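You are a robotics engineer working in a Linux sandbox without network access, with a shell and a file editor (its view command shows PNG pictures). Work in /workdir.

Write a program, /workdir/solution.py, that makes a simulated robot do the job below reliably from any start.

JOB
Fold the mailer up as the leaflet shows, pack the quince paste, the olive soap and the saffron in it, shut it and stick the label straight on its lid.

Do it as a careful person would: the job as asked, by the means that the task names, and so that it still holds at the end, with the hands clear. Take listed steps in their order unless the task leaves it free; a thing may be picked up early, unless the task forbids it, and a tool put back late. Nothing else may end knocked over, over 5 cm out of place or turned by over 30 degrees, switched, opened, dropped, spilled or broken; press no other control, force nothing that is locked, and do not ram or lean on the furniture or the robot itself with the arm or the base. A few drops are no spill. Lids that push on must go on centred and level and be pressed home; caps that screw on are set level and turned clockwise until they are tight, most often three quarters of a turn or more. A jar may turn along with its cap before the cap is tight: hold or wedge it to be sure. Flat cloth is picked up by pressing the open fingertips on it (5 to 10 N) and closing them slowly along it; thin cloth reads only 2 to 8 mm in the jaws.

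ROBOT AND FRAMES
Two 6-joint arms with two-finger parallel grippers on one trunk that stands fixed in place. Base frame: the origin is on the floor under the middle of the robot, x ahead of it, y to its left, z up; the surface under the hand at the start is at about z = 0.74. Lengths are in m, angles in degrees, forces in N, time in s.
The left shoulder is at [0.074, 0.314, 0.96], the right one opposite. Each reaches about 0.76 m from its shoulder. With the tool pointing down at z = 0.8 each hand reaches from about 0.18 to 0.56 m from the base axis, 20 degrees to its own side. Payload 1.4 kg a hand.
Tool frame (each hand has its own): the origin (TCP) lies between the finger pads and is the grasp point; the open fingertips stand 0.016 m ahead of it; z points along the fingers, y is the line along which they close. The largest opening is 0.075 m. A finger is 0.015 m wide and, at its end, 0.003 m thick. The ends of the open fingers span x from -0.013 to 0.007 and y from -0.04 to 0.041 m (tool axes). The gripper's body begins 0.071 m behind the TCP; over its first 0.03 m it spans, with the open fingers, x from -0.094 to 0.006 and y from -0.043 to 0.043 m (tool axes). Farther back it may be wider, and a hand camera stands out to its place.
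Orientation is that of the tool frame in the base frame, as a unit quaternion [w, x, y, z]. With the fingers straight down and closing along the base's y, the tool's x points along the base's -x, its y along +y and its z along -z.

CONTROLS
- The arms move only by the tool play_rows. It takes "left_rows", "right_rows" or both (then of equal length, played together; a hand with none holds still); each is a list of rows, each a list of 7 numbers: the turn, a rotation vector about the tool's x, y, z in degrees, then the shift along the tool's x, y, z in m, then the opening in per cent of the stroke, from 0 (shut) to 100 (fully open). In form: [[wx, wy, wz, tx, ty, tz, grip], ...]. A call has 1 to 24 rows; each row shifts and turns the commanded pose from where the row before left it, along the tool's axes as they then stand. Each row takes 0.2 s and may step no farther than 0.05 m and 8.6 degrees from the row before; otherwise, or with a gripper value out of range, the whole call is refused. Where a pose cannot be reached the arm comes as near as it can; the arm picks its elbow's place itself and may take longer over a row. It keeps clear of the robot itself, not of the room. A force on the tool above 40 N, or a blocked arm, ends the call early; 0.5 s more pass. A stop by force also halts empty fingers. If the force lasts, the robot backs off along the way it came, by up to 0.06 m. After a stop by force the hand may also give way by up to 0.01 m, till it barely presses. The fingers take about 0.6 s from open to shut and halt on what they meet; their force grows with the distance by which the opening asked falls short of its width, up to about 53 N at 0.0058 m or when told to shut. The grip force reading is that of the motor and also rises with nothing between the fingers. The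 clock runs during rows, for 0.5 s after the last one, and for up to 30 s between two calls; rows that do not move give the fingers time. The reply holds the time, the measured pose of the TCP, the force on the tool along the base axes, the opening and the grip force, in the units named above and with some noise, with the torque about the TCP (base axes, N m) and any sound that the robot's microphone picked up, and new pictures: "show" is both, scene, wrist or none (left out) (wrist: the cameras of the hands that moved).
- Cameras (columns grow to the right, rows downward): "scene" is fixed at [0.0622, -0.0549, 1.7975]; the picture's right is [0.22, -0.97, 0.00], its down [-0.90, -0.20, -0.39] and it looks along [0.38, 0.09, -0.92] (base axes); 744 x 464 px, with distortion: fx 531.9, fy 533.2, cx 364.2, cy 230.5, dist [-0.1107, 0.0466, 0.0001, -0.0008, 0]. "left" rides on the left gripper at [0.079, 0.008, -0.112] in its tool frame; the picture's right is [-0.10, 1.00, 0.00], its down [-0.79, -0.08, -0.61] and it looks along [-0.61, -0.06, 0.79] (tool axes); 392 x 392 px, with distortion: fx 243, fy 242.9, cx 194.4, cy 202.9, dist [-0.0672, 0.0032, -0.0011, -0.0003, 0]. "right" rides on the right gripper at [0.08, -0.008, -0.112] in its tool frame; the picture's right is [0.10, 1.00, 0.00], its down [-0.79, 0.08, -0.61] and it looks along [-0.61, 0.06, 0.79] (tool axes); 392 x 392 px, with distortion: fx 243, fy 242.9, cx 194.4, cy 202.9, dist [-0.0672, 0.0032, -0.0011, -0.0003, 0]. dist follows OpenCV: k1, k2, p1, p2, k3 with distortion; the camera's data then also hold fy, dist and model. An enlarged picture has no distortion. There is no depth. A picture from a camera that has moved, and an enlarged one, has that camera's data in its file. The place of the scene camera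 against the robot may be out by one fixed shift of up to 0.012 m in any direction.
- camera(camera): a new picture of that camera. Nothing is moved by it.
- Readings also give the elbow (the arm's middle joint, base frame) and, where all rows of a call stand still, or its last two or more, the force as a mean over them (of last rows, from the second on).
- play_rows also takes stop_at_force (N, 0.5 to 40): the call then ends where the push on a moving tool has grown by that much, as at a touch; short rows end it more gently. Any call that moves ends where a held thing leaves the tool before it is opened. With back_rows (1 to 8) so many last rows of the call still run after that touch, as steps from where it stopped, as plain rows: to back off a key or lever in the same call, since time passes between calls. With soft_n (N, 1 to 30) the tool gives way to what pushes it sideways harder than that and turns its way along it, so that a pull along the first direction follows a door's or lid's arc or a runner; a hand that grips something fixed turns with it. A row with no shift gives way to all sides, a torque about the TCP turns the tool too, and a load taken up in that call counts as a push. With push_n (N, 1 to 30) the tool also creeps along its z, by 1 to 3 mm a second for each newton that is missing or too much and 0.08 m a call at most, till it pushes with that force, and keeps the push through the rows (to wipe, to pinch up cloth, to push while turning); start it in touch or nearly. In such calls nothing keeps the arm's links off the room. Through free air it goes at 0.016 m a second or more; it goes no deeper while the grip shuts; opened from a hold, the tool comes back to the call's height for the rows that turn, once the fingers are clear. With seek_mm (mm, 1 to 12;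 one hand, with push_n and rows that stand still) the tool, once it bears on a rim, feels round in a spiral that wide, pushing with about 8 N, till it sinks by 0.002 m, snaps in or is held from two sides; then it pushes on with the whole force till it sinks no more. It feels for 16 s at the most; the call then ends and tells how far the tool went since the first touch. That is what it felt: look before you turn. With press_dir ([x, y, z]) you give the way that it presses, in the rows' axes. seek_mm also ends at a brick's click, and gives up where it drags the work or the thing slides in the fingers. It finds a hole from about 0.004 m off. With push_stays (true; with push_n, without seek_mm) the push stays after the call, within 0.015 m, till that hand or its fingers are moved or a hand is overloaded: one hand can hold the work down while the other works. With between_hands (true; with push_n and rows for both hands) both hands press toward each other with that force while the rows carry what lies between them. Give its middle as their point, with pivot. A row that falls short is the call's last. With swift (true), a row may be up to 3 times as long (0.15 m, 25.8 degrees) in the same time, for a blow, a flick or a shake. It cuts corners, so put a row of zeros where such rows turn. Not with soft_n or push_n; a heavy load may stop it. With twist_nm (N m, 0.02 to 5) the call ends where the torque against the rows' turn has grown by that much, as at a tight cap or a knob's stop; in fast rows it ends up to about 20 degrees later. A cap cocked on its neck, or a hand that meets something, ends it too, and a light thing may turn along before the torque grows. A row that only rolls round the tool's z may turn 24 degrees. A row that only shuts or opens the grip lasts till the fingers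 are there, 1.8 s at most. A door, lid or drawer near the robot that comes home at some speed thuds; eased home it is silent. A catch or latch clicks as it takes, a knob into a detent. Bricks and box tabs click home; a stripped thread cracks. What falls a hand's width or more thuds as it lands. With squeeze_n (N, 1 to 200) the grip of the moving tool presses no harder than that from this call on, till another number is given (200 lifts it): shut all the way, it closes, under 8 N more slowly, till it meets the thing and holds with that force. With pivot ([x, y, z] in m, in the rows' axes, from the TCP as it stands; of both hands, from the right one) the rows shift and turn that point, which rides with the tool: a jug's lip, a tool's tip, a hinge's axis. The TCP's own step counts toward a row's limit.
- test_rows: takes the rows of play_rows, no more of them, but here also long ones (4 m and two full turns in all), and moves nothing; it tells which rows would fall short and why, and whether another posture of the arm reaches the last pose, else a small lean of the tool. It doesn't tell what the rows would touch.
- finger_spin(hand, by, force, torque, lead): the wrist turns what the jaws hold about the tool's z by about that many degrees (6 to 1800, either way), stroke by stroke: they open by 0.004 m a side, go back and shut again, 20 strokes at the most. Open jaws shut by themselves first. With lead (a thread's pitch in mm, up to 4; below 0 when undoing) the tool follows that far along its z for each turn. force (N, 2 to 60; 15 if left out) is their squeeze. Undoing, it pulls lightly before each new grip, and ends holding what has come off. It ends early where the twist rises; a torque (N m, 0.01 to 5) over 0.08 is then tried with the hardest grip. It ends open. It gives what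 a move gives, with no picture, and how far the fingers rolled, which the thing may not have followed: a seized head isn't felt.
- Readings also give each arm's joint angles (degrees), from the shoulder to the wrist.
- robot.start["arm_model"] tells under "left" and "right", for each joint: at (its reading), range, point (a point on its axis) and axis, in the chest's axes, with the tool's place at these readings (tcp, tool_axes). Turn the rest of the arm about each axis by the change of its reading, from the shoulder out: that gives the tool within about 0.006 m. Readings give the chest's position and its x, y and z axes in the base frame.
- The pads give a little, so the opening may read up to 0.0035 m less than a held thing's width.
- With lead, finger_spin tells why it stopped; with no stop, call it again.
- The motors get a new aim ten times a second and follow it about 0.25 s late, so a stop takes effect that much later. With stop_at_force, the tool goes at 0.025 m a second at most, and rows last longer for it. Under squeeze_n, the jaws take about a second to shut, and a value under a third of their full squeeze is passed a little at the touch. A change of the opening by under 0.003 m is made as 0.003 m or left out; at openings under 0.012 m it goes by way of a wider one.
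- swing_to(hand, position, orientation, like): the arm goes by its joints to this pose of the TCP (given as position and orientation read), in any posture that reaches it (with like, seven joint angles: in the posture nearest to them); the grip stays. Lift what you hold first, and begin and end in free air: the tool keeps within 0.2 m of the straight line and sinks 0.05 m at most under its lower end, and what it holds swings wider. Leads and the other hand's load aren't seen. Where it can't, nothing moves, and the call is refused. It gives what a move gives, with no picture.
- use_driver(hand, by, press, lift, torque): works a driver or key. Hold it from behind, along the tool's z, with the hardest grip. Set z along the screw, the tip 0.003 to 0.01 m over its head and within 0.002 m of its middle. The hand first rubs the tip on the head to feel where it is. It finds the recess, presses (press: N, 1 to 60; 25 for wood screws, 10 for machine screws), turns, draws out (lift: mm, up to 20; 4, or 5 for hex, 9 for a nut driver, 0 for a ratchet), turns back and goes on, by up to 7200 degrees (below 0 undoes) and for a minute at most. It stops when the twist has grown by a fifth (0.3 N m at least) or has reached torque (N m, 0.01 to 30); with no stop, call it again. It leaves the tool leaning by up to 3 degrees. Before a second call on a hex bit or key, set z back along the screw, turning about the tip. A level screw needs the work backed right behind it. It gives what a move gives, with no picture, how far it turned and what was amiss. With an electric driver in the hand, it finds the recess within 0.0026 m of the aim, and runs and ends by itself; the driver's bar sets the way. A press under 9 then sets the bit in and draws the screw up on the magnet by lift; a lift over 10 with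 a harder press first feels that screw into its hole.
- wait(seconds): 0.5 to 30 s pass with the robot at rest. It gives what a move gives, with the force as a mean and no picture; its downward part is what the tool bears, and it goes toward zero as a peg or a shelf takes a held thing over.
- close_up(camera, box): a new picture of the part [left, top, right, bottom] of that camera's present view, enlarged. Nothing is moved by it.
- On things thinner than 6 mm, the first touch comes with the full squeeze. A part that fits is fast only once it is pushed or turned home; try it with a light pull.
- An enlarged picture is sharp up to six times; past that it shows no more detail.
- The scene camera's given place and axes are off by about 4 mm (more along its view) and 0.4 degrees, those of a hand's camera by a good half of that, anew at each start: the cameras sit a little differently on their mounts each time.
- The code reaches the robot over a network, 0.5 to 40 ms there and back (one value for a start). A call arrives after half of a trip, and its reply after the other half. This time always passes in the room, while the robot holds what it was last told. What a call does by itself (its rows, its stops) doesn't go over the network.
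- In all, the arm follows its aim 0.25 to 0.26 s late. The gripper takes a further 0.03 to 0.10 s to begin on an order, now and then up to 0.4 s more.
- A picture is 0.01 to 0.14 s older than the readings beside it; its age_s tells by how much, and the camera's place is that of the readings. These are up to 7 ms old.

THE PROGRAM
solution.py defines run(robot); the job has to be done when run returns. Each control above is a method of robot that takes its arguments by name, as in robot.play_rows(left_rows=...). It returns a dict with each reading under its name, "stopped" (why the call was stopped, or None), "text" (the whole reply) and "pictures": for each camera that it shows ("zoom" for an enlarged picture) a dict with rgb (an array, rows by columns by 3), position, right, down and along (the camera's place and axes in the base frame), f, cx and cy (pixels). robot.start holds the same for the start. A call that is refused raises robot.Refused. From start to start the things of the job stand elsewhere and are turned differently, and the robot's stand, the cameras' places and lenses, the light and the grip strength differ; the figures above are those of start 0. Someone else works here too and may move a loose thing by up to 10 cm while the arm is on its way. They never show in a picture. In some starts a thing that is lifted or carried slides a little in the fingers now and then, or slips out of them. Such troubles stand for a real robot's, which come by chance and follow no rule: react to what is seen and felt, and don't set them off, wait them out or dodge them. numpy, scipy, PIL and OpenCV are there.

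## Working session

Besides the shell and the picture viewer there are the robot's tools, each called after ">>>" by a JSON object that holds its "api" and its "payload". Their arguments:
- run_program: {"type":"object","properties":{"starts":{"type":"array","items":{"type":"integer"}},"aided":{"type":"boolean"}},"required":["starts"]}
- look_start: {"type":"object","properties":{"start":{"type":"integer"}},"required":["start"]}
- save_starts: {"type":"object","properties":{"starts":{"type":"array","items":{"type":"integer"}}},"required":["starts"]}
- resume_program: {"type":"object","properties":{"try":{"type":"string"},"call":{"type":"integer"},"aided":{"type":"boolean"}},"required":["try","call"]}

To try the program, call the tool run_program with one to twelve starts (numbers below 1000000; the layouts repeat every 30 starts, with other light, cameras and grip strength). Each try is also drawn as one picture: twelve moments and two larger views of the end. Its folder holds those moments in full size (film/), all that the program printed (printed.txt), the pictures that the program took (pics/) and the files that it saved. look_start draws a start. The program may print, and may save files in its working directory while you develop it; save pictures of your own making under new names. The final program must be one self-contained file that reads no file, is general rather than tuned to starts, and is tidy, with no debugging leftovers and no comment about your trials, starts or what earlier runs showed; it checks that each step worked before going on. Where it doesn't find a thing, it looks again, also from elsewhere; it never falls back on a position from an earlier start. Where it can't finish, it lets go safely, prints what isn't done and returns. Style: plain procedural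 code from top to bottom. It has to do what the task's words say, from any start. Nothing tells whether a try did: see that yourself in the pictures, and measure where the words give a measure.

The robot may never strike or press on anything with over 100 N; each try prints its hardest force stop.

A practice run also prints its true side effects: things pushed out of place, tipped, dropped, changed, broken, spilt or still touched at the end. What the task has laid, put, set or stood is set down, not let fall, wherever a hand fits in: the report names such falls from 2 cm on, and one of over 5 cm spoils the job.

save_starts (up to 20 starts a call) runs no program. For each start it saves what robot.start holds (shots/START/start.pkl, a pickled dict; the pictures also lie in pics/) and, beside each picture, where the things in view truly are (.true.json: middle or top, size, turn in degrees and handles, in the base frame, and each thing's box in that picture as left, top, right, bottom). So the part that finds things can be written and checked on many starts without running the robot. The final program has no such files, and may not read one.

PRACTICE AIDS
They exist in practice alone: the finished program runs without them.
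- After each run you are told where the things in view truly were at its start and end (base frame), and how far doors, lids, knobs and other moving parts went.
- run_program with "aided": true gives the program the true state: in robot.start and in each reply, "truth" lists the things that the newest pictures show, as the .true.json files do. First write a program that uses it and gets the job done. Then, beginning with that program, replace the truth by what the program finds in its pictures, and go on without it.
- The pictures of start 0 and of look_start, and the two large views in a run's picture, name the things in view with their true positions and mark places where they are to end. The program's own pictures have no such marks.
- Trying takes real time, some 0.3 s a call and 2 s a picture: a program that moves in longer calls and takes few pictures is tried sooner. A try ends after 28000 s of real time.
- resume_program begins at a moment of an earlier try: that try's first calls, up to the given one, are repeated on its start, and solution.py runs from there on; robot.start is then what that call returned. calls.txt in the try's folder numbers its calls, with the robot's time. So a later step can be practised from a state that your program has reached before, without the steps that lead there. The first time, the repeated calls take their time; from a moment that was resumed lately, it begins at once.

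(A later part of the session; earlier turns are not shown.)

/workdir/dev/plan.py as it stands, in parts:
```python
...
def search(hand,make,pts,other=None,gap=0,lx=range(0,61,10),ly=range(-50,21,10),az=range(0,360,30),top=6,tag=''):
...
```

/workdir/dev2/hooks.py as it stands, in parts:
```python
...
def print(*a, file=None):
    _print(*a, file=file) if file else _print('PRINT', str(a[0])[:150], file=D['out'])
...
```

```bash
cd /workdir; cat > /tmp/bw.py <<'EOF'
import re,glob,sys
for pat in sys.argv[1:]:
  for d in sorted(glob.glob(f'/workdir/runs/{pat}_start*')):
    try: L=open(d+'/log.txt').read().splitlines()
    except: continue
    out=[]
    for side,E in (('right','R'),('left','L')):
        o=''
        for l in L:
            m=re.match(r'\.(push_ear\(%s,back\)|stand_back_wall_up\(%s\)|roll_side\(%s\)|latch_side\(%s\)) @(\d+)-(\d+)'%((side,)*4),l)
            if m:
                g=lambda k:(re.search(r' '+k+r'(-?\d+)',l) or [0,'0'])[1]
                mine=re.search(r'mine\[([^,]+),([^,]+)',l)
                if m[1].startswith('push'): o+=f" P({mine[1]},{mine[2]}) ba{g('ba')} e{g(E+'BE')}"
                elif m[1].startswith('stand'): o+=f" S{g('ba')}"
                elif m[1].startswith('roll'): o+=f" R{g('ba')}/{g(E+'T')}"
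                else: o+=f" L{int(m[3])-int(m[2])}"
        out.append(o)
    print(d.split('/')[-1][:3],d.split('start')[-1].ljust(3),out[0][:75].ljust(58),'|',out[1][:60])
EOF
python3 /tmp/bw.py 116 115 114 113; sed -n '/^def drive/,/^def go/p' src/2_motion.py
```

```text
116 15   P(0.7,-1.8) ba80 e82 S89 R86/99 L31                       |  P(-2.9,-1.7) ba89 e89 S89 R89/99 L33
116 230  P(1.3,-0.8) ba81 e83 S90 R88/99 L31                       |  P(-2.4,-2.1) ba88 e93 S89 R89/99 L33
116 234  P(2.3,-1.7) ba77 e38 P(8.5,-1.1) ba80 e38 P(1.6,-1.2) ba74 e85 S87 R85/95  |  P(-0.3,-2.0) ba89 e95 S89 R89/98 L37
116 240  P(-0.5,-0.9) ba79 e83 S87 R86/99 L27                      |  P(-5.6,-3.6) ba89 e86 S89 R89/99 L33
116 241  P(2.2,-0.4) ba80 e78 S89 R84/88 L39                       |  P(-2.8,-2.5) ba88 e88 S89 R89/99 L29
116 242  P(0.9,-0.9) ba80 e85 S88 R87/99 L23                       |  P(-3.0,-0.6) ba89 e97 S89 R89/99 L29
116 243  P(1.4,-1.2) ba80 e81 S89 R86/99 L33                       |  P(-1.5,-1.6) ba88 e97 S89 R89/99 L33
116 244  P(4.5,-2.9) ba80 e74 S90 R81/62 L103 S90 R92/-12 L107 S90 R92/-6 L107 | 
116 245  P(1.4,-2.9) ba80 e82 S90 R87/99 L41                       |  P(-2.5,-1.1) ba88 e92 S89 R89/0 S90 R90/99 L39
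116 247  P(2.0,-3.9) ba80 e78 S89 R84/89 L29                       |  P(-3.1,-3.2) ba88 e89 S89 R89/99 L33
116 64   P(0.9,-1.3) ba80 e85 S90 R89/100 L29                      |  P(-2.5,-1.5) ba88 e80 S89 R89/99 L27
116 96   P(1.3,-2.1) ba80 e85 S89 R88/99 L21                       |  P(-3.5,-0.6) ba88 e86 S89 R89/99 L33
115 15   P(1.4,-1.3) ba80 e83 S91 R88/99 L31                       |  P(0.9,-1.7) ba89 e97 S90 R90/99 L35
115 230  P(1.4,0.3) ba81 e83 S91 R88/99 L21                        |  P(-3.2,-1.3) ba89 e92 S90 R90/99 L37
115 233  P(-0.2,-1.2) ba80 e87 S89 R88/99 L39                      |  P(-1.5,-1.8) ba89 e88 S89 R89/99 L51
115 234  P(0.6,0.3) ba81 e82 S86 R85/85 L33                        |  P(-0.1,-1.9) ba88 e94 S88 R88/99 L33
115 236  P(0.8,-1.8) ba81 e86 S90 R89/99 L31                       |  P(-1.1,-0.2) ba88 e94 S89 R89/98 L47
115 237  P(1.3,-0.6) ba80 e81 S90 R86/99 L27                       |  P(-1.7,-1.6) ba89 e95 S89 R89/99 L33
115 238  P(0.3,-0.1) ba81 e83 S90 R87/99 L27                       |  P(-1.8,0.3) ba88 e90 S89 R89/99 L41
115 239  P(-0.1,-2.5) ba81 e82 S89 R86/99 L23                      |  P(-2.6,-1.9) ba89 e92 S89 R89/99 L29
115 289  P(0.4,-2.0) ba80 e81 S89 R86/98 L37                       |  P(-1.4,-1.4) ba89 e97 S89 R89/99 L33
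115 319  P(1.4,-2.6) ba80 e83 S89 R87/99 L21                       |  P(-0.9,-0.9) ba88 e94 S89 R89/99 L37
115 64   P(1.2,-1.5) ba78 e84 S87 R86/99 L31                       |  P(-1.1,-1.5) ba89 e92 S89 R89/99 L37
115 96   P(-0.5,-0.8) ba81 e83 S90 R88/99 L25                      |  P(-2.8,-0.8) ba88 e90 S89 R89/99 L39
114 223  P(-0.8,-0.8) ba81 e84 S89 R88/98 L25                      |  P(-2.8,1.8) ba88 e94 S89 R89/99 L37
114 224  P(0.8,-0.3) ba80 e85 S90 R89/99 L27                       |  P(-1.1,0.7) ba88 e93 S89 R89/99 L33
114 225  P(0.2,-1.5) ba80 e85 S90 R88/99 L55                       |  P(-0.7,-0.2) ba88 e97 S89 R89/99 L41
114 226  P(0.6,-1.4) ba80 e82 S91 R86/99 L31                       |  P(-1.8,-1.7) ba88 e97 S89 R89/99 L37
114 227  P(1.9,-0.9) ba81 e86 S90 R89/99 L35                       |  P(-2.3,-1.2) ba88 e93 S89 R89/99 L25
114 228  P(0.9,-0.4) ba80 e81 S88 R86/98 L35                       |  P(-1.8,-2.1) ba88 e96 S89 R89/99 L35
114 229  P(1.6,-2.9) ba81 e84 S89 R88/99 L39                       |  P(-0.6,-0.9) ba88 e91 S89 R89/99 L33
114 230                                                            | 
114 231  P(1.9,-0.7) ba81 e82 S90 R86/99 L29                       |  P(-0.9,0.3) ba88 e91 S89 R89/99 L37
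114 232  P(-0.4,-2.0) ba80 e83 S90 R88/99 L39                      |  P(-1.0,1.8) ba88 e92 S89 R89/98 L47
114 246  P(1.2,-2.7) ba81 e81 S90 R86/99 L23                       |  P(-1.7,-0.4) ba88 e91 S89 R89/99 L25
114 259  P(1.7,-0.9) ba80 e81 S89 R86/98 L25                       |  P(-0.4,-0.9) ba88 e97 S89 R89/99 L23
113 212  P(1.3,-0.4) ba80 e86 S89 R88/100 L41                      |  P(-1.9,-0.9) ba88 e98 S89 R89/99 L41
113 213  P(1.0,-0.0) ba81 e81 S89 R86/98 L29                       |  P(-1.8,0.2) ba88 e90 S89 R89/99 L29
113 214  P(3.3,-2.6) ba80 e76 S89 R82/79 L39                       |  P(-1.4,-2.0) ba88 e94 S89 R89/99 L41
113 215  P(-0.8,-0.8) ba81 e86 S89 R89/99 L43                      |  P(-1.1,0.4) ba88 e86 S89 R89/99 L39
113 216                                                            | 
113 217  P(-0.0,-2.4) ba79 e85 S88 R86/99 L27                      |  P(-2.2,-2.3) ba88 e87 S89 R89/99 L33
113 218  P(-0.2,-2.5) ba81 e87 S89 R89/99 L33                      |  P(-0.8,-1.9) ba88 e94 S89 R89/99 L33
113 219  P(1.3,-0.6) ba78 e86 S88 R86/99 L33                       |  P(-2.2,-1.3) ba88 e84 S89 R89/99 L41
113 220  P(0.4,0.3) ba80 e82 S88 R86/99 L39                        |  P(-1.7,2.8) ba88 e93 S89 R89/99 L33
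113 221  P(1.2,-1.4) ba79 e83 S90 R87/99 L41                       |  P(-1.1,-1.5) ba88 e85 S89 R89/99 L33
113 222  P(-0.3,-0.8) ba80 e84 S88 R88/99 L31                      |  P(-1.6,1.0) ba89 e93 S89 R89/99 L29
113 235  P(1.2,-1.9) ba80 e85 S90 R88/99 L29                       |  P(-0.2,-0.8) ba88 e90 S89 R89/99 L23
def drive(paths, hold=0, feel=None, **options):
    """Plays the hands' rows together, and the last of them `hold` more times.

    The forces are eased where the robot would take them for a block or for a move against its own body.
    The hand named by `feel` goes a few rows at a time and trims its force so as to stay on its way.
    """
    total, done, ease = max(map(len, paths.values())) + hold, 0, 1.0
    trim = dict.fromkeys(paths, NO_FORCE)
    while done < total:
        span, before = range(done, min(done + (3 if feel else 24), total)), {hand: dict(S[hand]) for hand in paths}
        rows = {hand + "_rows": [next_row(hand, q, ease * (force + trim[hand]), gap)
                                 for q, force, gap in (path[min(k, len(path) - 1)] for k in span)]
                for hand, path in paths.items()}
        verdict = call("test_rows", **rows)["text"]
        if "fall short" in verdict:
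            for hand in paths:
                S[hand].update(before[hand])
            ease -= 0.15
            require(ease > 0.3, verdict)
            continue
        reply = call("play_rows", **rows, **options)
        stopped, done = reply["stopped"] or "", span.stop
        on_course = all(apart(pose(hand), aimed(hand))[0] < 0.02 for hand in paths)
        if "held thing" in stopped and S["load"] not in paths or "blocked" in stopped and on_course and ease > 0.6:
            done = span.start + int(re.search(r"row (\d+)", stopped).group(1)) - 1
            total, ease = total + 2, ease - 0.15 * ("blocked" in stopped)
            for hand in HANDS:
                S[hand]["command"] = read_pose(hand)
                if hand not in paths and S[hand]["push"].any():
                    stay(hand, S[hand]["gap"], hold=2)
        elif stopped:
            for hand in HANDS:
                start_afresh(hand)
            raise (Slip if "held thing" in stopped else Trouble)(stopped)
        elif short := re.search(r"out of reach.*?row (\d+)", reply["text"]):
            done, total, ease = span.start + int(short.group(1)), total + 2, ease - 0.15
            for hand in paths:
                settle(hand)
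            require(ease > 0.5, "a move fell short")
        elif feel:
            wanted = trim[feel] + 0.7 * missing_force(feel)
            trim[feel] = unit(wanted) * min(np.linalg.norm(wanted), MOST_TRIM)


def allowed(hand, way, gap):
    """Whether the robot finds that the hand can go through these poses without meeting its body."""
    qs = [q - S[hand]["errors"][:6] for q, _, _ in by_joints(hand, way)]
    poses = [S[hand]["command"], *(chain(hand, q)[0] for q in qs[::-(len(qs) // 24 + 1)][::-1])]
    moves = [np.linalg.inv(a) @ b for a, b in zip(poses, poses[1:])]
    rows = [[float(v) for v in (*rotvec(move[:3, :3]), *move[:3, 3], 100 * gap / STROKE)] for move in moves]
    return "fall short" not in call("test_rows", **{hand + "_rows": rows})["text"]


def go(hand, way, other=None, gap=None, step=0.008, turn=5.0, **options):
```

```bash
cd /workdir; nproc; grep -n "MOST_TRIM =" src/*.py; cut -c1-200 runs/116_start234/log.txt | sed -n '/^== 7/,/^== 8/p' | head -24; cut -c1-220 runs/116_start234/log.txt | sed -n '/^== 10/,/^== 11/p' | sed -E 's/LBE90 LFE90 LI[0-9]+ LO90 LT[0-9]+ //; s/RBE90 RFE90 RI[0-9]+ RO90 RT[0-9]+ //' | tail -22
```

```text
2
src/2_motion.py:12:MOST_TRIM = 3.0
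== 7 fold_right_side @521 632s real 664s cpu 34s
..see @534 lrs [3.1,-4.8,-1.1]->[1.6,-4.0,-0.0] m0.01 
..pinch(left) @534-540 653s M(418,154,-95.8) t0 mine[2.2,-1.0,-1.0] ba84 fr84 LBE-22 LFE-37 li-6 RBE-22 RFE-37 tu13
..carry((420,150,-98.0)) @540-542 657s M(418,153,-97.8) t0 mine[1.5,-2.7,-0.4] ba84 fr89 LBE-22 LFE-37 li-6 RBE-22 RFE-37 tu13
.hand_over(left,(420,150,-98.0)) @521-542 657s M(418,153,-97.8) t0 mine[1.5,-2.7,-0.4] ba84 fr89 LBE-22 LFE-37 li-6 RBE-22 RFE-37 tu13
.see @545 rs [1.5,-2.7,-0.4]->[2.3,-1.7,0.4] m0.01 LBE-13/-22 *RBE-22/-22 *RFE-37/-37
.push_ear(right,back) @545-580 687s M(418,153,-97.8) t0 mine[2.3,-1.7,0.4] ba77 fr89 LBE-22 LFE-37 li-6 RBE38 RFE-37 tu13
.see @583 rs [2.3,-1.4,0.4]->[3.4,-0.5,0.1] m0.00 *RBE35/38
.push_ear(right,back) @583-618 717s M(419,158,-95.8) t0 mine[8.5,-1.1,-1.9] ba80 fr90 LBE-22 LFE-37 li-7 RBE38 RFE-37 tu13
.see @621 rs [3.9,-0.4,-0.3]->[2.7,-1.0,0.3] m0.00 *RBE37/38
FAIL the right back ear doesn't stay folded ['fold_right_side:1849', 'fold_side:1837', 'fold_ears:1745', 'fold:1537'] @621
PRINT Trouble: the right back ear doesn't stay folded.
.withdraw() @622-638 739s M(418,158,-95.8) t0 mine[2.6,0.0,0.3] ba80 fr90 LBE-22 LFE-37 li-7 RBE38 RFE-37 tu13
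.see @645 lrs [2.6,0.0,0.3]->[2.4,-2.4,0.3] m0.01 *ba82/80 *li-11/-7 *fr90/90 *tu13/13 *LBE-23/-22 *RBE37/38 *LFE-35/-37 *RFE-37/-37
..see @652 lrs [2.4,-2.4,0.3]->[0.8,-2.1,0.4] m0.01 li-14/-7
..pinch(left) @652-658 766s M(416,158,-94.8) t0 mine[0.6,-0.1,-0.6] ba80 fr90 LBE-22 LFE-37 li-7 RBE38 RFE-37 tu13
..carry((420,150,-98.0)) @658-660 770s M(423,153,-96.8) t0 mine[2.0,-3.0,-0.9] ba80 fr88 LBE-21 LFE-37 li-7 RBE38 RFE-37 tu13
.hand_over(left,(420,150,-98.0)) @645-660 770s M(423,153,-96.8) t0 mine[2.0,-3.0,-0.9] ba80 fr88 LBE-21 LFE-37 li-7 RBE38 RFE-37 tu13
.see @663 rs [2.0,-3.0,-0.9]->[1.6,-1.2,-0.5] m0.00 li-13/-7 *RBE35/38 *RFE-39/-37
.push_ear(right,back) @663-696 800s M(423,153,-96.8) t0 mine[1.6,-1.2,-0.5] ba74 fr88 LBE-21 LFE-37 li-7 RBE85 RFE-37 tu13
.see @699 rs [2.6,-1.1,-0.8]->[3.5,0.3,-0.6] m0.00 li-13/-7 *RBE82/85
.push_ear(right,front) @699-730 828s M(423,153,-96.8) t0 mine[3.5,0.3,-0.6] ba74 fr88 LBE-21 LFE-36 li-7 RBE85 RFE78 tu13
.see @733 rs [3.6,-0.2,-0.7]->[3.6,-1.2,-0.6] m0.01 LFE-43/-36 *RFE77/78
.stand_back_wall_up(right) @733-739 840s M(423,153,-96.8) t0 mine[3.6,-1.2,-0.6] ba87 fr88 LBE-21 LFE-36 li-7 RBE85 RFE78 tu13
.see @1216 ls [0.2,-0.7,0.6]->[0.1,-0.9,0.4] m0.01 *LW99/100
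..see @1229 lrs [-2.0,3.6,0.4]->[1.3,-3.0,-0.4] m0.01 
..pinch(left) @1229-1235 1311s M(400,64,-77.8) t0 mine[0.5,-1.8,-0.4] ba90 fr90 LW100 li-7 tu13
..carry((410,100,-98.0)) @1235-1237 1315s M(408,103,-97.8) t0 mine[2.7,-0.1,-0.4] ba90 fr90 LW100 li-7 tu13
.hand_over(left,(410,100,-98.0)) @1216-1237 1315s M(408,103,-97.8) t0 mine[2.7,-0.1,-0.4] ba90 fr90 LW100 li-7 tu13
.see @1240 rs [2.7,-0.1,-0.4]->[7.4,-4.4,-0.2] m0.02 tu5/13
.push_wing(right) @1240-1275 1353s M(409,104,-97.8) t0 mine[8.5,-5.2,-0.2] ba91 fr90 LW100 li-5 RW18 tu4
.see @1278 rs [8.4,-4.3,-0.2]->[5.5,-4.0,-0.3] m0.02 *RW20/18
.push_wing(right) @1278-1313 1390s M(410,106,-97.8) t0 mine[7.6,-4.7,-0.3] ba91 fr90 LW100 li-5 RW19 tu4
.see @1316 rs [5.9,-3.7,-0.2]->[6.3,-3.0,-0.3] m0.01 *RW21/19
FAIL the right wing doesn't stay folded ['fold_wings:1930', 'fold:1537'] @1316
PRINT Trouble: the right wing doesn't stay folded.
.withdraw() @1317-1333 1411s M(410,106,-97.8) t0 mine[6.3,-3.0,-0.3] ba91 fr90 LW100 li-5 RW19 tu13
.see @1340 lrs [6.3,-3.0,-0.3]->[1.0,-4.7,-0.0] m0.01 *li-4/-5 *tu8/13 *LW103/100 *RW19/19
..see @1347 lrs [1.0,-4.7,-0.0]->[0.3,-3.3,-0.1] m0.01 
..pinch(left) @1347-1353 1435s M(406,107,-96.8) t0 mine[0.7,0.8,-1.1] ba91 fr90 LW100 li-5 RW19 tu13
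..carry((410,100,-98.0)) @1353-1355 1439s M(407,103,-96.8) t0 mine[2.5,-1.4,-1.0] ba90 fr91 LW100 li-5 RW19 tu13
.hand_over(left,(410,100,-98.0)) @1340-1355 1439s M(407,103,-96.8) t0 mine[2.5,-1.4,-1.0] ba90 fr91 LW100 li-5 RW19 tu13
.see @1358 rs [2.5,-1.4,-1.0]->[6.9,-5.3,-0.5] m0.03 tu3/13
.push_wing(right) @1358-1393 1476s M(407,103,-97.8) t0 mine[7.0,-5.2,0.5] ba91 fr91 LW100 li-5 RW99 tu6
.see @1396 rs [6.8,-4.2,0.5]->[7.8,-2.6,0.2] m0.02 *RW97/99
== 11 shut_lid @1396 1478s real 2256s cpu 145s
```

```bash
cd /workdir; cat /tmp/collect.py; cat /tmp/full.py; cat /tmp/fe.py; cat dev2/cs.py; ls cases | wc -l
```

```text
import sys,multiprocessing; sys.path[:0]=['/workdir/dev2','/workdir/dev']
from ts import *
def arms_of(s): return [np.vstack([chain(h,s['q'][h])[1][:5]+S[h]['errors'][6:9],s['tip'][h][:3,3]]) for h in HANDS]
def work(run):
    cv2.setNumThreads(1); sh=shots(run); cards(run); out=[]; last=None
    for g in groups(sh):
        s=sh[g[0]]
        if last is not None and g[0]==last+1 and s['ask']==sh[last]['ask'] and s['n']-sh[last]['n']<4: last=g[-1]; continue
        last=g[-1]; e=sh[g[-1]]; Mt,at_=truth(e)
        pics=[]
        for i in g:
            p=dict(sh[i]['pic'])
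            if p['camera']=='scene' and 'arms' not in p: p['arms']=arms_of(sh[i])
            p['tip']=sh[i]['tip'].get(p['camera']); p['gap']=sh[i]['gap'].get(p['camera'])
            pics.append(p)
        out.append(dict(run=run,n=e['n'],M0=s['M'],angles={**s['angles'],**s['ask']},ask=s['ask'],Mt=Mt,at=at_,pics=pics,card=dict(S['card']),held=s['held'] and s['held'][0]))
    pickle.dump(out,open(f'/workdir/cases/{run}.pkl','wb')); return len(out)
if __name__=='__main__':
    runs=[r.split('/')[-2] for a in sys.argv[1:] for r in sorted(glob.glob(f'/workdir/runs/{a}_start*/shots.pkl'))]
    print(sum(multiprocessing.Pool(2).map(work,runs,1)))
import sys; sys.path[:0]=['/workdir/dev2']
from cs import *
def work(run):
    out=[]
    for i,c in enumerate(cases_of(run)):
        if i%int(os.environ.get('EVERY',1)): continue
        pics=[with_evidence(p) for p in setup(c)]; ask=c['ask']; at_=c['at']
        t0=time.process_time(); M,a=fit_mailer(pics,c['M0'],list(ask)); E=np.linalg.inv(c['Mt'])@M
        off=mismatch(pics,frames_at(M@level(0.04,0.04,15,0),a))
        out.append(dict(run=run,n=c['n'],cams=''.join(p['camera'][0] for p in pics),e=np.array([E[0,3]*1e3,E[1,3]*1e3,yaw_of(E)]),a=a,at=at_,ask=ask,m=mismatch(pics,frames_at(M,a)),off=off,t=time.process_time()-t0))
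    return out
if __name__=='__main__':
    d=sum(multiprocessing.Pool(2).map(work,runs_of(*sys.argv[2:]),1),[]); pickle.dump(d,open(sys.argv[1],'wb')); print(len(d))
import pickle,sys,re,numpy as np,collections
np.set_printoptions(precision=2,suppress=True,linewidth=200)
def short(k): return ''.join(w[0] for w in k.split()).upper() if ' ' in k else k[:2]
d=pickle.load(open(sys.argv[1],'rb')); old={}
for run in {e['run'] for e in d}:
    for l in open(f'/workdir/runs/{run}/log.txt'):
        if m:=re.search(r'see @(\d+) \w+ \S+->\[(\S+)\] m(\S+)(.*)',l): old[run,int(m[1])]=(np.array(eval(m[2])),float(m[3]),{k:int(a)-int(b) for k,a,b in re.findall(r'\*(\w+?)(-?\d+)/(-?\d+)',m[4])})
both=[(e,old[e['run'],e['n']]) for e in d if (e['run'],e['n']) in old]
for cams in ('lrs','ls','rs'):
    s=[(e['e'],o[0]) for e,o in both if e['cams']==cams]; a=np.array(s)
    print(cams,len(s),'new mean',a[:,0].mean(0),'sd',a[:,0].std(0),'| old mean',a[:,1].mean(0),'sd',a[:,1].std(0))
by=collections.defaultdict(list)
for e,o in both:
    for k in e['ask']:
        if k in e['at'] and short(k) in o[2]: by[short(k)+('o' if ('ear' in k or k=='front') and e['at'][k]<50 else '')].append((e['a'][k]-e['at'][k],o[2][short(k)]))
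for k,v in sorted(by.items()):
    v=np.array(v); print(k,len(v),'new',np.percentile(v[:,0],[0,10,50,90,100]).round(),'old',np.percentile(v[:,1],[0,10,50,90,100]).round())
print('mismatch',np.percentile([e['m'] for e in d],[50,90,99,100]),'when off',np.percentile([e['off'] for e in d],[0,1,10,50]),'time',np.percentile([e['t'] for e in d],[50,100]))
for e,o in both:
    if np.abs(e['e'][:2]).max()>6.5 or abs(e['e'][2])>2 or any(abs(e['a'][k]-e['at'].get(k,e['a'][k]))>14 for k in e['a']): print(e['run'],e['n'],e['cams'],e['e'],o[0],{short(k):(round(v),round(e['at'][k])) for k,v in e['a'].items() if abs(v-e['at'].get(k,v))>10})
"""saved see-cases with truth"""
import sys,time,os,multiprocessing; sys.path[:0]=['/workdir/dev2','/workdir/dev']
from ts import *
cv2.setNumThreads(1)
def runs_of(*batches): return [f.split('/')[-1][:-4] for b in batches for f in sorted(glob.glob(f'/workdir/cases/{b}*.pkl'))]
def cases_of(run): return pickle.load(open(f'/workdir/cases/{run}.pkl','rb'))
def setup(c, truthful=True):
    at_=c['at']; ask=c['ask']
    start={k:(ask[k] if k in ask and abs(ask[k]-at_.get(k,ask[k]))<25 else ask[k] if k in ask and k.endswith(('ear','wing')) else at_.get(k,v)+(4 if 'ear' in k or k in('lid','tuck') else 0)) for k,v in c['angles'].items()}
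    S.update(M=c['M0'],angles=start,card=c['card'],latched=[h for h in HANDS if start.get(h+' inner',0)>90 and c['angles'].get(h+' top')==80],load=None)
    tips={p['camera']:p for p in c['pics']}
    P.pose=lambda h:tips[h]['tip']; P.opening=lambda h:tips[h]['gap']
    return [opened({'pic':p}) for p in c['pics']]
def id_map(pic,M,angles):
    F=frames_at(M,angles); h,w=pic['log'].shape[:2]; ids=np.full((h,w),-1,np.int8); depth=np.full((h,w),9.,np.float32)
    u,v=np.meshgrid(np.arange(w),np.arange(h)); rays=((u-pic['cx'])/pic['f'])[...,None]*pic['right']+((v-pic['cy'])/pic['f'])[...,None]*pic['down']+pic['along']
    nz=[]
    for k,pan in enumerate(PANELS.values()):
        m=np.zeros((h,w),np.uint8); cv2.fillPoly(m,[np.int32(np.clip(project(pic,apply(F[k],np.c_[pan[3],np.zeros(len(pan[3]))])),-4e3,4e3)*16)],1,shift=4)
        n=F[k][:3,2]; off=(F[k][:3,3]-pic['position'])@n; d=off/(rays@n+1e-9); sel=(m>0)&(d>0)&(d<depth); ids[sel]=k; depth[sel]=d[sel]; nz.append(-np.sign(off)*n[2])
    t=(TABLE-pic['position'][2])/np.minimum(rays[...,2],-1e-3); hit=pic['position']+t[...,None]*rays
    return ids,np.array(nz),hit
58
```

```bash
cd /workdir; python3 /tmp/collect.py 116; cat /tmp/ev.py; /tmp/g 116_start234 545 618 's/LBE-?[0-9]+ LFE-?[0-9]+ //; s/li-[0-9]+ //; s/ tu13//; s/M\(//; s/ RFE-37//; s/push_ear:17//' 200 | cut -c1-200; /tmp/g 116_start234 663 692 's/LBE-?[0-9]+ LFE-?[0-9]+ //; s/li-[0-9]+ //; s/ tu13//; s/M\(//; s/ RFE-37//; s/push_ear:17//' 200
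```

```text
318
import sys; sys.path[:0]=['/workdir/dev2','/workdir/dev']
from ts import *
run=sys.argv[1]; ns=[int(a) for a in sys.argv[4:]]; ear=sys.argv[3]
sh=shots(run); rows=[]
for r,g,M0,start,ask,Mt,at_,pics in cases([run]):
    if not any(abs(sh[g[-1]]['n']-n)<=1 for n in ns): continue
    row=[]
    for p in pics:
        c=np.uint8(np.clip(127+127*p['card'],0,255)); 
        for im in (p['rgb'],overlay(p,Mt,at_,(0,255,0),np.dstack([c]*3))):
            row.append(cv2.resize(im,(int(im.shape[1]*500/im.shape[0]),500),interpolation=cv2.INTER_CUBIC))
        if ear!='-':
            print(p['camera'],[(a,int(agreement(p,frames_at(Mt,{**at_,ear:a}))-agreement(p,frames_at(Mt,at_)))) for a in range(-60,112,10)])
    rows.append(np.hstack(row))
w=max(r.shape[1] for r in rows); im=np.vstack([np.pad(r,((0,0),(0,w-r.shape[1]),(0,0))) for r in rows])
cv2.imwrite(sys.argv[2],im[...,::-1]); print(im.shape)
547 32 |r p[102,92,66] e[-4,-15,5] F[3,-6,1] g0/44 |418,153,-97.8) t0 ba84 fr89 RBE-22
549 33 |r p[66,92,14] e[-3,-17,5] F[2,-3,2] g0/44 |418,153,-97.8) t0 ba84 fr89 RBE-22
551 34 |r p[81,90,11] e[0,-16,1] F[-4,5,-4] g0/44 |418,153,-97.8) t0 ba84 fr89 RBE-18
553 34 |r p[98,93,14] e[-1,-6,4] F[-2,4,-3] g0/44 |418,153,-97.8) t0 ba84 fr89 RBE-18
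555 34 |r p[115,77,16] e[-1,-7,3] F[-2,4,-2] g0/43 |418,153,-97.8) t0 ba84 fr89 RBE-6
557 34 |r p[123,54,18] e[-2,-10,2] F[-2,5,-3] g0/44 |418,153,-97.8) t0 ba84 fr89 RBE15
559 34 |r p[122,40,22] e[-2,-9,4] F[0,5,-4] g0/44 |418,153,-97.8) t0 ba84 fr89 RBE34
561 34 |r p[117,27,24] e[-3,-12,5] F[-1,4,-4] g0/44 |418,153,-97.8) t0 ba84 fr89 RBE55
563 34 |r p[103,14,29] e[-8,-15,8] F[0,2,-3] g0/43 |418,153,-97.8) t0 ba84 fr89 RBE78
565 34 |r p[87,6,35] e[-13,-17,13] F[0,0,-2] g0/44 |418,153,-97.8) t0 ba77 fr89 RBE38
567 34 |r p[70,10,38] e[-15,-12,16] F[3,-1,1] g0/43 |418,153,-97.8) t0 ba77 fr89 RBE38
569 34 |r p[62,19,38] e[-11,-7,16] F[3,-1,1] g0/44 |418,153,-97.8) t0 ba77 fr89 RBE38
571 34 |r p[56,31,35] e[-7,-3,15] F[2,-1,1] g0/44 |418,153,-97.8) t0 ba77 fr89 RBE38
573 34 |r p[54,35,33] e[-7,-2,14] F[3,-1,3] g0/43 |418,153,-97.8) t0 ba77 fr89 RBE38
576 36 |r p[110,12,22] e[-1,-17,2] F[2,-4,4] g0/44 |418,153,-97.8) t0 ba77 fr89 RBE38
578 37 |r p[145,-15,64] e[-3,-14,6] F[-2,2,-4] g0/44 |418,153,-97.8) t0 ba77 fr89 RBE38
580 38 |r p[242,-55,175] e[0,-16,5] F[-1,-1,-3] g0/44 |418,153,-97.8) t0 ba77 fr89 RBE38
585 32 |r p[104,91,60] e[1,-18,3] F[5,-5,1] g0/44 |418,153,-96.8) t0 ba77 fr89 RBE38
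587 33 |r p[64,93,9] e[-3,-18,4] F[2,-4,2] g0/44 |419,158,-94.8) t0 ba80 fr90 RBE38
589 34 |r p[80,90,7] e[-1,-17,1] F[-3,3,-3] g0/43 |419,158,-94.8) t0 ba80 fr90 RBE38
591 34 |r p[96,96,9] e[-1,-5,2] F[-2,0,-1] g0/44 |419,158,-94.8) t0 ba80 fr90 RBE38
593 34 |r p[115,78,12] e[-2,-9,1] F[1,-2,-1] g0/44 |419,158,-94.8) t0 ba80 fr90 RBE38
595 34 |r p[123,54,17] e[-2,-12,2] F[-2,4,-1] g0/43 |419,158,-94.8) t0 ba80 fr90 RBE38
597 34 |r p[119,35,22] e[-5,-15,4] F[-1,3,-1] g0/44 |419,158,-94.8) t0 ba80 fr90 RBE43
599 34 |r p[115,22,25] e[-5,-17,4] F[-1,2,-4] g0/44 |419,158,-94.8) t0 ba80 fr90 RBE44
601 34 |r p[100,14,34] e[-12,-16,11] F[-2,1,-2] g0/44 |419,158,-94.8) t0 ba80 fr90 RBE38
603 34 |r p[87,9,37] e[-12,-15,13] F[2,-2,0] g0/44 |419,158,-94.8) t0 ba80 fr90 RBE38
605 34 |r p[71,13,40] e[-15,-11,16] F[2,0,1] g0/44 |419,158,-94.8) t0 ba80 fr90 RBE38
607 34 |r p[62,20,39] e[-12,-8,16] F[3,-1,2] g0/44 |419,158,-94.8) t0 ba80 fr90 RBE38
609 34 |r p[56,32,34] e[-7,-4,13] F[3,-1,1] g0/44 |419,158,-94.8) t0 ba80 fr90 RBE38
611 34 |r p[56,35,31] e[-5,-4,11] F[2,-1,3] g0/44 |419,158,-94.8) t0 ba80 fr90 RBE38
614 36 |r p[110,15,24] e[-1,-16,2] F[2,-2,2] g0/44 |419,158,-94.8) t0 ba80 fr90 RBE38
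616 37 |r p[145,-13,66] e[-3,-15,7] F[-3,1,-4] g0/43 |419,158,-95.8) t0 ba80 fr90 RBE38
618 38 |r p[241,-53,176] e[-1,-16,6] F[0,-3,-3] g0/45 |419,158,-95.8) t0 ba80 fr90 RBE38
665 32 |r p[108,102,64] e[1,-4,1] F[4,-7,2] g0/44 |423,153,-96.8) t0 ba80 fr88 RBE38
667 33 |r p[71,106,11] e[1,-2,0] F[3,-6,3] g0/44 |423,153,-96.8) t0 ba80 fr88 RBE38
669 34 |r p[85,103,8] e[2,-2,-4] F[-3,5,-2] g0/44 |423,153,-96.8) t0 ba80 fr88 RBE38
671 34 |r p[106,93,14] e[0,-1,1] F[-2,3,-2] g0/44 |423,153,-96.8) t0 ba80 fr88 RBE38
673 34 |r p[120,71,14] e[0,-5,-1] F[-2,4,-4] g0/44 |423,153,-96.8) t0 ba80 fr88 RBE38
675 34 |r p[122,48,18] e[-3,-8,1] F[-1,4,-2] g0/44 |423,153,-96.8) t0 ba80 fr88 RBE38
677 34 |r p[119,41,20] e[-4,-3,2] F[-1,4,-3] g0/44 |423,153,-96.8) t0 ba80 fr88 RBE40
679 34 |r p[116,36,22] e[-2,2,3] F[-2,3,-1] g0/44 |423,153,-96.8) t0 ba80 fr88 RBE50
681 34 |r p[107,32,25] e[0,6,5] F[0,2,-3] g0/44 |423,153,-96.8) t0 ba80 fr88 RBE66
683 34 |r p[95,27,25] e[1,5,4] F[3,0,-1] g0/44 |423,153,-96.8) t0 ba81 fr88 RBE88
685 34 |r p[81,26,21] e[-1,3,1] F[5,-1,2] g0/44 |423,153,-96.8) t0 ba81 fr88 RBE113
687 34 |r p[72,33,22] e[3,5,2] F[4,-2,2] g0/44 |423,153,-96.8) t0 ba80 fr88 RBE130
689 34 |r p[66,40,17] e[5,4,-2] F[5,-3,2] g0/44 |423,153,-96.8) t0 ba74 fr88 RBE150
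692 36 |r p[112,29,21] e[1,1,1] F[2,-2,3] g0/43 |423,153,-96.8) t0 ba74 fr88 RBE85
```

```bash
cd /workdir; /tmp/g 116_start234 420 548 's/ \|M.*//' 170 | grep -E "\|r |!!" | sed -E 's/\|l p[^|]*//' | tail -42; sed -n '/^def next_row/,/^def drive/p' src/2_motion.py; sed -n '/^def go/,/^def stay/p' src/2_motion.py
```

```text
428 stand_by:543 |r p[-78,-231,174] e[-15,6,4] F[2,0,0] g0/44
435 press:1468 |r p[-30,9,70] e[-16,5,7] F[-5,-4,1] g0/43
437 press:1469 |r p[-32,25,4] e[-18,1,1] F[-1,-3,14] g0/44
445 raise_back:1577 |r p[-30,26,5] e[-16,2,3] F[1,2,10] g0/44
447 raise_back:1577 |r p[-30,26,6] e[-16,2,3] F[2,2,11] g0/44
457 unpress:1479 |r p[-27,-1,29] e[-13,5,7] F[5,4,-2] g0/44
459 press:1468 |r p[-50,-30,32] e[-15,5,6] F[4,1,-3] g0/44
461 press:1469 |r p[-53,-26,7] e[-19,4,3] F[2,1,10] g0/44
465 crease_back:1597 |r p[-52,-28,8] e[-18,2,4] F[-1,-2,4] g0/44
478 unpress:1479 |r p[-48,-47,81] e[-13,3,7] F[1,2,-4] g0/44
480 stand_by:543 |r p[-76,-235,176] e[-14,3,6] F[0,1,-1] g0/44
493 push_front_wall:1637 |r p[32,-121,60] e[-18,4,4] F[-2,-1,2] g0/44
495 push_front_wall:1638 |r p[33,-108,8] e[-17,1,3] F[-3,-4,3] g0/44
497 push_front_wall:1639 |r p[31,-15,43] e[-19,4,2] F[1,-2,4] g0/44
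499 push_front_wall:1640 |r p[30,-4,33] e[-20,6,2] F[-1,-7,15] g0/44
502 push_front_wall:1642 |r p[35,-78,53] e[-15,3,6] F[4,2,-2] g0/44
504 push_front_wall:1643 |r p[28,-131,97] e[-15,2,4] F[4,3,-2] g0/44
508 push_front_wall:1645 |r p[-58,-238,174] e[-13,4,4] F[4,1,0] g0/44
529 stand_by:543 |r p[240,-50,176] e[-3,-13,6] F[-1,4,0] g0/44
547 push_ear:1732 |r p[102,92,66] e[-4,-15,5] F[3,-6,1] g0/44
def next_row(hand, q, force, gap):
    """The row that brings the soft arm to q while it pushes with that force."""
    arm = S[hand]
    sent = q - arm["errors"][:6] - FLEX * torques(hand, q, force, 1.0) - torques(hand, q, force) / STIFFNESS
    arm["way"] = np.clip(arm["way"] + (sent - arm["sent"]) / 0.15, -1, 1)
    target = np.clip(sent - SAG + LAG * arm["way"], arm["range"][0] + 1.2, arm["range"][1] - 1.2)
    move = np.linalg.inv(arm["command"]) @ chain(hand, target)[0]
    turn, offset = rotvec(move[:3, :3]), move[:3, 3]
    turn, offset = unit(turn) * min(np.linalg.norm(turn), 8.5), unit(offset) * min(np.linalg.norm(offset), 0.049)
    arm.update(command=arm["command"] @ frame(rot(turn, np.linalg.norm(turn)), offset), aim=q, push=force, sent=sent,
               gap=gap)
    return [float(v) for v in (*turn, *offset, np.clip(100 * gap / STROKE, 0, 100))]


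def missing_force(hand):
    """The further push that would bring the fingers to where they are aimed."""
    levers = np.array([torques(hand, S[hand]["aim"], direction) for direction in np.eye(3)])
    return np.linalg.solve(levers * np.radians(1 / STIFFNESS) @ levers.T, (aimed(hand) - pose(hand))[:3, 3])


def drive(paths, hold=0, feel=None, **options):
def go(hand, way, other=None, gap=None, step=0.008, turn=5.0, **options):
    """Moves a hand, and the other one along with it if it has a way too, in straight lines."""
    if gap is not None:
        S[hand]["gap"] = gap
    ways = {hand: way, OTHER[hand]: other}
    drive({h: track(h, w, step, turn) for h, w in ways.items() if w is not None}, **options)


def fly(hand, way, other=None, gap=None, **options):
    """As go, but through free air and by the joints; a gap is for both hands."""
    ways = {h: w for h, w in ((hand, way), (OTHER[hand], other)) if w is not None}
    for h in ways if gap is not None else ():
        S[h]["gap"] = gap
    drive({h: by_joints(h, w) for h, w in ways.items()}, **options)


def stay(hand, gap, **options):
```

```bash
cd /workdir; /tmp/g 116_start234 0 430 's/ \|M.*//' 220 | grep -E "\|r |!!" | sed -E 's/\|l p[^|]*//' | awk '{print}' | cut -c1-110 | awk 'NR%1==0' | tail -75 | head -75; sed -n '/^def settle/,/^def /p' src/2_motion.py; sed -n '/^def park/,$p' src/2_motion.py
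```

```text
162 scene_of:611 |r p[607,170,231] e[1,-8,3] F[1,1,0] g75
164 scene_of:608 |r p[797,-53,228] e[3,-7,-1] F[-1,0,0] g75
167 scene_of:611 |r p[607,171,229] e[1,-8,1] F[1,1,1] g75
175 scene_of:608 |r p[796,-54,227] e[2,-8,-1] F[-3,0,-2] g75
178 scene_of:611 |r p[608,170,229] e[2,-9,0] F[1,2,2] g75
180 scene_of:608 |r p[797,-54,227] e[3,-9,-1] F[0,0,-1] g75
183 scene_of:611 |r p[608,168,229] e[2,-11,1] F[1,2,1] g75
216 scene_of:608 |r p[796,-56,226] e[2,-10,-2] F[-2,0,-1] g75
219 scene_of:611 |r p[609,170,230] e[3,-9,2] F[0,2,1] g75
221 scene_of:608 |r p[796,-57,227] e[2,-11,-1] F[-1,1,-1] g75
224 scene_of:611 |r p[607,169,230] e[1,-10,2] F[0,2,1] g75
226 scene_of:608 |r p[796,-56,225] e[1,-11,-3] F[-2,0,0] g75
229 scene_of:611 |r p[609,169,230] e[3,-10,1] F[1,1,0] g75
231 scene_of:608 |r p[795,-57,225] e[1,-11,-4] F[-3,-1,-1] g75
234 scene_of:611 |r p[607,167,229] e[2,-12,1] F[1,1,1] g75
236 scene_of:608 |r p[797,-59,226] e[2,-13,-2] F[-1,1,-1] g75
239 scene_of:611 |r p[609,167,228] e[3,-12,0] F[1,1,2] g75
241 scene_of:608 |r p[797,-59,226] e[3,-13,-2] F[-3,0,-1] g75
244 scene_of:611 |r p[609,166,229] e[3,-13,0] F[0,2,1] g75
246 scene_of:608 |r p[797,-59,228] e[3,-14,-1] F[-3,-1,-1] g75
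249 scene_of:611 |r p[609,166,228] e[3,-12,-1] F[0,0,0] g75
251 scene_of:608 |r p[800,-62,226] e[6,-17,-3] F[0,1,1] g75
254 scene_of:611 |r p[609,164,227] e[3,-15,-1] F[2,2,2] g75
256 scene_of:608 |r p[796,-60,227] e[2,-14,-1] F[-3,0,-2] g75
259 scene_of:611 |r p[608,163,229] e[2,-16,0] F[1,2,2] g75
261 drag:1435 |r p[83,28,46] e[2,-14,3] F[3,-1,1] g0/38
263 drag:1436 |r p[85,25,5] e[3,-16,1] F[-2,-1,10] g0/38
265 drag:1437 |r p[44,77,4] e[-5,-10,1] F[6,-2,5] g0/38
267 drag:1438 |r p[51,72,48] e[2,-15,5] F[4,-2,-1] g0/38
269 park:533 |r p[611,166,230] e[5,-13,1] F[-1,3,1] g75
271 scene_of:608 |r p[798,-60,226] e[3,-14,-2] F[-2,0,-2] g75
274 scene_of:611 |r p[612,165,229] e[6,-14,1] F[0,2,1] g75
276 scene_of:608 |r p[797,-60,228] e[2,-14,-1] F[-3,0,-1] g75
279 scene_of:611 |r p[609,163,229] e[3,-16,0] F[1,2,2] g75
281 drag:1435 |r p[81,-33,47] e[-7,-12,4] F[-1,-2,0] g0/39
283 drag:1436 |r p[82,-36,5] e[-7,-15,2] F[-2,2,9] g0/39
285 drag:1437 |r p[86,41,4] e[-6,-7,1] F[6,-7,7] g0/39
287 drag:1438 |r p[87,37,46] e[-5,-11,3] F[1,-1,-2] g0/39
289 park:533 |r p[570,-261,230] e[-4,-14,2] F[2,2,1] g75
291 scene_of:608 |r p[564,-554,226] e[-7,-15,-2] F[-1,1,-1] g75
294 scene_of:611 |r p[570,-260,227] e[-4,-13,-1] F[3,2,1] g75
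296 scene_of:608 |r p[565,-553,226] e[-6,-14,-2] F[1,0,1] g75
299 scene_of:611 |r p[570,-259,228] e[-5,-12,0] F[2,1,1] g75
301 drag:1435 |r p[41,-76,47] e[-15,-3,4] F[0,-1,0] g0/39
303 drag:1436 |r p[40,-81,4] e[-15,-8,1] F[-1,2,11] g0/38
305 drag:1437 |r p[88,-18,4] e[-15,-7,1] F[-2,-6,7] g0/39
307 drag:1438 |r p[89,-16,46] e[-15,-5,3] F[0,0,-1] g0/38
309 park:533 |r p[281,-551,230] e[-13,-7,1] F[3,1,2] g75
311 scene_of:608 |r p[92,-775,227] e[-15,-6,-2] F[-1,1,0] g75
314 scene_of:611 |r p[281,-549,232] e[-14,-6,3] F[4,-1,2] g75
316 scene_of:608 |r p[92,-776,228] e[-16,-7,-1] F[-1,2,-1] g75
319 scene_of:611 |r p[279,-553,229] e[-15,-9,0] F[1,-1,2] g75
321 drag:1435 |r p[14,-87,43] e[-17,0,0] F[-3,-4,1] g0/42
323 drag:1436 |r p[11,-86,4] e[-20,1,1] F[0,0,10] g0/41
325 drag:1437 |r p[46,-92,4] e[-16,-4,2] F[-5,-3,8] g0/41
327 drag:1438 |r p[48,-84,47] e[-14,4,4] F[0,1,-2] g0/42
329 park:533 |r p[-42,-629,226] e[-16,0,-2] F[2,-1,1] g75
331 scene_of:608 |r p[-318,-731,227] e[-17,0,-1] F[1,2,-2] g75
334 scene_of:611 |r p[-42,-631,227] e[-16,-1,-1] F[1,-1,0] g75
336 scene_of:608 |r p[-318,-728,227] e[-17,3,-1] F[1,3,-1] g75
339 scene_of:611 |r p[-43,-629,228] e[-17,1,-1] F[0,0,0] g75
355 scene_of:608 |r p[-485,-619,226] e[-16,7,-2] F[1,2,-1] g75
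358 scene_of:611 |r p[-194,-590,228] e[-16,4,0] F[1,-2,1] g75
360 scene_of:608 |r p[-485,-619,227] e[-16,7,-2] F[1,1,-1] g75
363 scene_of:611 |r p[-193,-588,229] e[-15,6,0] F[2,-1,2] g75
365 sight:774 |r p[-32,-152,156] e[-15,5,1] F[-5,-3,0] g75
369 sight:774 |r p[-71,-133,175] e[-15,5,8] F[1,2,1] g75
373 sight:774 |r p[-120,-106,171] e[-13,3,2] F[1,1,0] g75
377 sight:782 |r p[-196,-590,230] e[-18,4,1] F[1,-1,-1] g75
379 scene_of:608 |r p[-488,-623,227] e[-19,3,-1] F[1,3,-2] g75
382 scene_of:611 |r p[-194,-590,229] e[-17,4,1] F[1,-2,1] g75
384 scene_of:608 |r p[-488,-622,228] e[-19,4,-1] F[1,1,-1] g75
387 scene_of:611 |r p[-195,-589,227] e[-17,5,-1] F[0,-2,1] g75
405 stand_by:543 |r p[-77,-231,171] e[-16,6,1] F[1,-2,0] g0/44
428 stand_by:543 |r p[-78,-231,174] e[-15,6,4] F[2,0,0] g0/44
def settle(hand):
    """Makes the measured pose the commanded one, for the robot too."""
    S[hand]["command"], reading = read_pose(hand), S["reply"]
    call("swing_to", hand=hand, position=list(reading[hand + "_position"]),
         orientation=list(reading[hand + "_orientation"]), like=list(reading[hand + "_joint angles"]))


def call(name, **arguments):
def parked(hand):
    s = SIGN[hand]
    return frame(tool_axes([0.1, -0.15 * s, -1], np.array([-1, s, 0])), [0.22, -0.48 * s, 0.97])


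def park():
    fly("left", parked("left"), parked("right"), gap=STROKE, hold=1)


def standby(hand):
    """A pose beside the mailer from which the hand's camera sees it."""
    s = SIGN[hand]
    return frame(tool_axes([0.2 - 0.1 * s, 1.05 * s, -1], -X), S["M"][:3, 3] + [0.015 * s - 0.085, -0.235 * s, 0.17])


def stand_by():
    fly("left", standby("left"), standby("right"), gap=0.0, hold=1)
```

```bash
cd /workdir; sed -n '163,166p' runs/116_start234/calls.txt | cut -c1-700; sed -n '/^def blocks_view/,/^def [a-r]/p' src/3_vision.py | head -50; sed -n '/^def scene_of/,/^def /p' src/3_vision.py; cat > /tmp/drift.py <<'EOF'
import re,glob,sys,numpy as np
for pat in sys.argv[1:]:
  for d in sorted(glob.glob(f'/workdir/runs/{pat}_start*')):
    E={'l':[],'r':[]}
    for l in open(d+'/calls_log.txt'):
        if 'stand_by' in l:
            for h,e in re.findall(r'\|([lr]) p\S+ e\[(\S+)\]',l): E[h].append(int(round(np.linalg.norm(eval(e)))))
    print(d.split('/')[-1][:3],d.split('start')[-1].ljust(3),'L',*E['l'],'| R',*E['r'])
EOF
python3 /tmp/drift.py 116 115
```

```text
163 186.0 s test_rows
164 188.9 s play_rows
165 189.0 s close_up
166 189.0 s test_rows
def blocks_view(hand):
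    """Whether the arm is parked between the scene camera and the place of work."""
    eye, forearm = S["scene"]["position"], np.linspace(*links(hand)[2:4], 8)
    clear = np.linalg.norm(np.cross(forearm - eye, unit(np.array([0.41, 0.1, TABLE]) - eye)), axis=1).min()
    return clear < 0.16 and apart(aimed(hand), parked(hand))[0] < 0.05


def scene_of(points, margin=0.02):
    """An enlarged scene picture that holds these points; a parked arm that blocks the view is swung aside for it."""
    whole = placed(S["scene"], S["scene"]["correction"] @ camera_frame(S["scene"]))
    px = project(whole, points)
    size = np.array(whole["rgb"].shape[1::-1], float)
    half = size / 2 * np.clip(((np.ptp(px, axis=0) + 2 * margin * whole["f"]) / size).max(), 1 / 6, 1)
    middle = np.clip((px.min(0) + px.max(0)) / 2, half, size - half)
    blocking = [hand for hand in HANDS if blocks_view(hand)]
    for hand in blocking:
        fly(hand, hinge(shoulder(hand), UP, -75 * SIGN[hand]) @ parked(hand), hold=1)
    pic = snapshot("scene", np.r_[middle - half, middle + half])
    for hand in blocking:
        fly(hand, parked(hand), hold=1)
    return pic


def sample(image, px):
    px = np.asarray(px, np.float32)
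    rows = px.reshape(-1, px.shape[-2], 2)
    values = cv2.remap(image, rows[..., 0], rows[..., 1], cv2.INTER_LINEAR, borderValue=(np.nan,) * 3)
    return values.reshape(px.shape[:-1] + image.shape[2:])


def from_above(pic, centre, half, z, cell):
def scene_of(points, margin=0.02):
    """An enlarged scene picture that holds these points; a parked arm that blocks the view is swung aside for it."""
    whole = placed(S["scene"], S["scene"]["correction"] @ camera_frame(S["scene"]))
    px = project(whole, points)
    size = np.array(whole["rgb"].shape[1::-1], float)
    half = size / 2 * np.clip(((np.ptp(px, axis=0) + 2 * margin * whole["f"]) / size).max(), 1 / 6, 1)
    middle = np.clip((px.min(0) + px.max(0)) / 2, half, size - half)
    blocking = [hand for hand in HANDS if blocks_view(hand)]
    for hand in blocking:
        fly(hand, hinge(shoulder(hand), UP, -75 * SIGN[hand]) @ parked(hand), hold=1)
    pic = snapshot("scene", np.r_[middle - half, middle + half])
    for hand in blocking:
        fly(hand, parked(hand), hold=1)
    return pic


def sample(image, px):
116 15  L 2 1 1 2 2 3 2 1 1 2 5 0 4 | R 3 1 1 1 0 1 1 4 1 2 3 2 5
116 230 L 3 4 5 7 2 4 1 3 3 | R 4 4 2 1 2 5 6 1 4
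116 234 L 1 1 1 3 1 1 1 2 2 1 1 3 2 | R 17 17 16 15 4 2 2 5 4 7 4 2 5
116 240 L 1 1 4 3 1 2 5 1 4 | R 2 3 4 2 2 4 3 2 6
116 241 L 4 2 3 2 1 1 4 2 2 | R 3 3 3 3 2 3 5 3 4
116 242 L 3 2 2 4 1 1 2 4 1 4 | R 2 3 1 3 2 3 3 5 2 3
116 243 L 3 1 3 3 0 3 2 5 5 1 1 | R 2 2 3 5 2 2 4 3 5 3 1
116 244 L 0 0 1 1 1 0 1 2 | R 2 4 1 1 3 5 2 2
116 245 L 8 2 3 3 4 1 2 5 4 3 3 | R 3 3 3 4 1 3 2 5 3 3 5
116 247 L 4 3 2 3 4 2 2 4 2 6 | R 5 2 3 4 5 2 5 2 5 9
116 64  L 13 13 13 2 2 1 1 1 1 4 1 | R 1 2 3 1 3 1 2 1 3 2 5
116 96  L 5 4 4 2 5 2 2 5 6 4 | R 1 4 1 1 2 2 3 6 3 4
115 15  L 2 1 1 2 1 2 2 5 1 4 | R 1 1 0 5 2 5 2 3 2 5
115 230 L 2 5 8 3 3 4 3 3 3 4 3 2 1 1 | R 3 4 3 5 4 4 4 2 2 5 6 5 5 4
115 233 L 2 1 1 2 2 2 2 1 4 2 | R 3 3 2 2 4 1 2 3 3 4
115 234 L 2 2 2 4 1 3 4 1 3 2 5 | R 6 7 6 6 4 3 1 3 1 2 4
115 236 L 2 3 4 3 2 2 1 3 3 | R 4 4 2 1 3 3 3 3 5
115 237 L 1 2 1 2 1 3 5 3 5 | R 3 2 3 2 2 4 4 4 8
115 238 L 2 1 1 3 2 3 2 1 1 | R 2 2 4 1 2 2 5 1 2
115 239 L 2 2 1 2 1 1 1 2 3 | R 3 1 1 2 3 2 5 0 5
115 289 L 1 1 0 2 1 3 3 3 4 | R 3 4 4 4 2 3 7 4 3
115 319 L 3 2 4 4 2 2 4 5 2 | R 5 5 2 1 1 2 4 1 5
115 64  L 6 4 4 5 6 1 8 9 1 | R 1 3 1 1 1 2 6 3 4
115 96  L 1 2 5 4 1 3 4 1 4 2 4 | R 2 2 2 2 0 4 5 4 3 3 3
```

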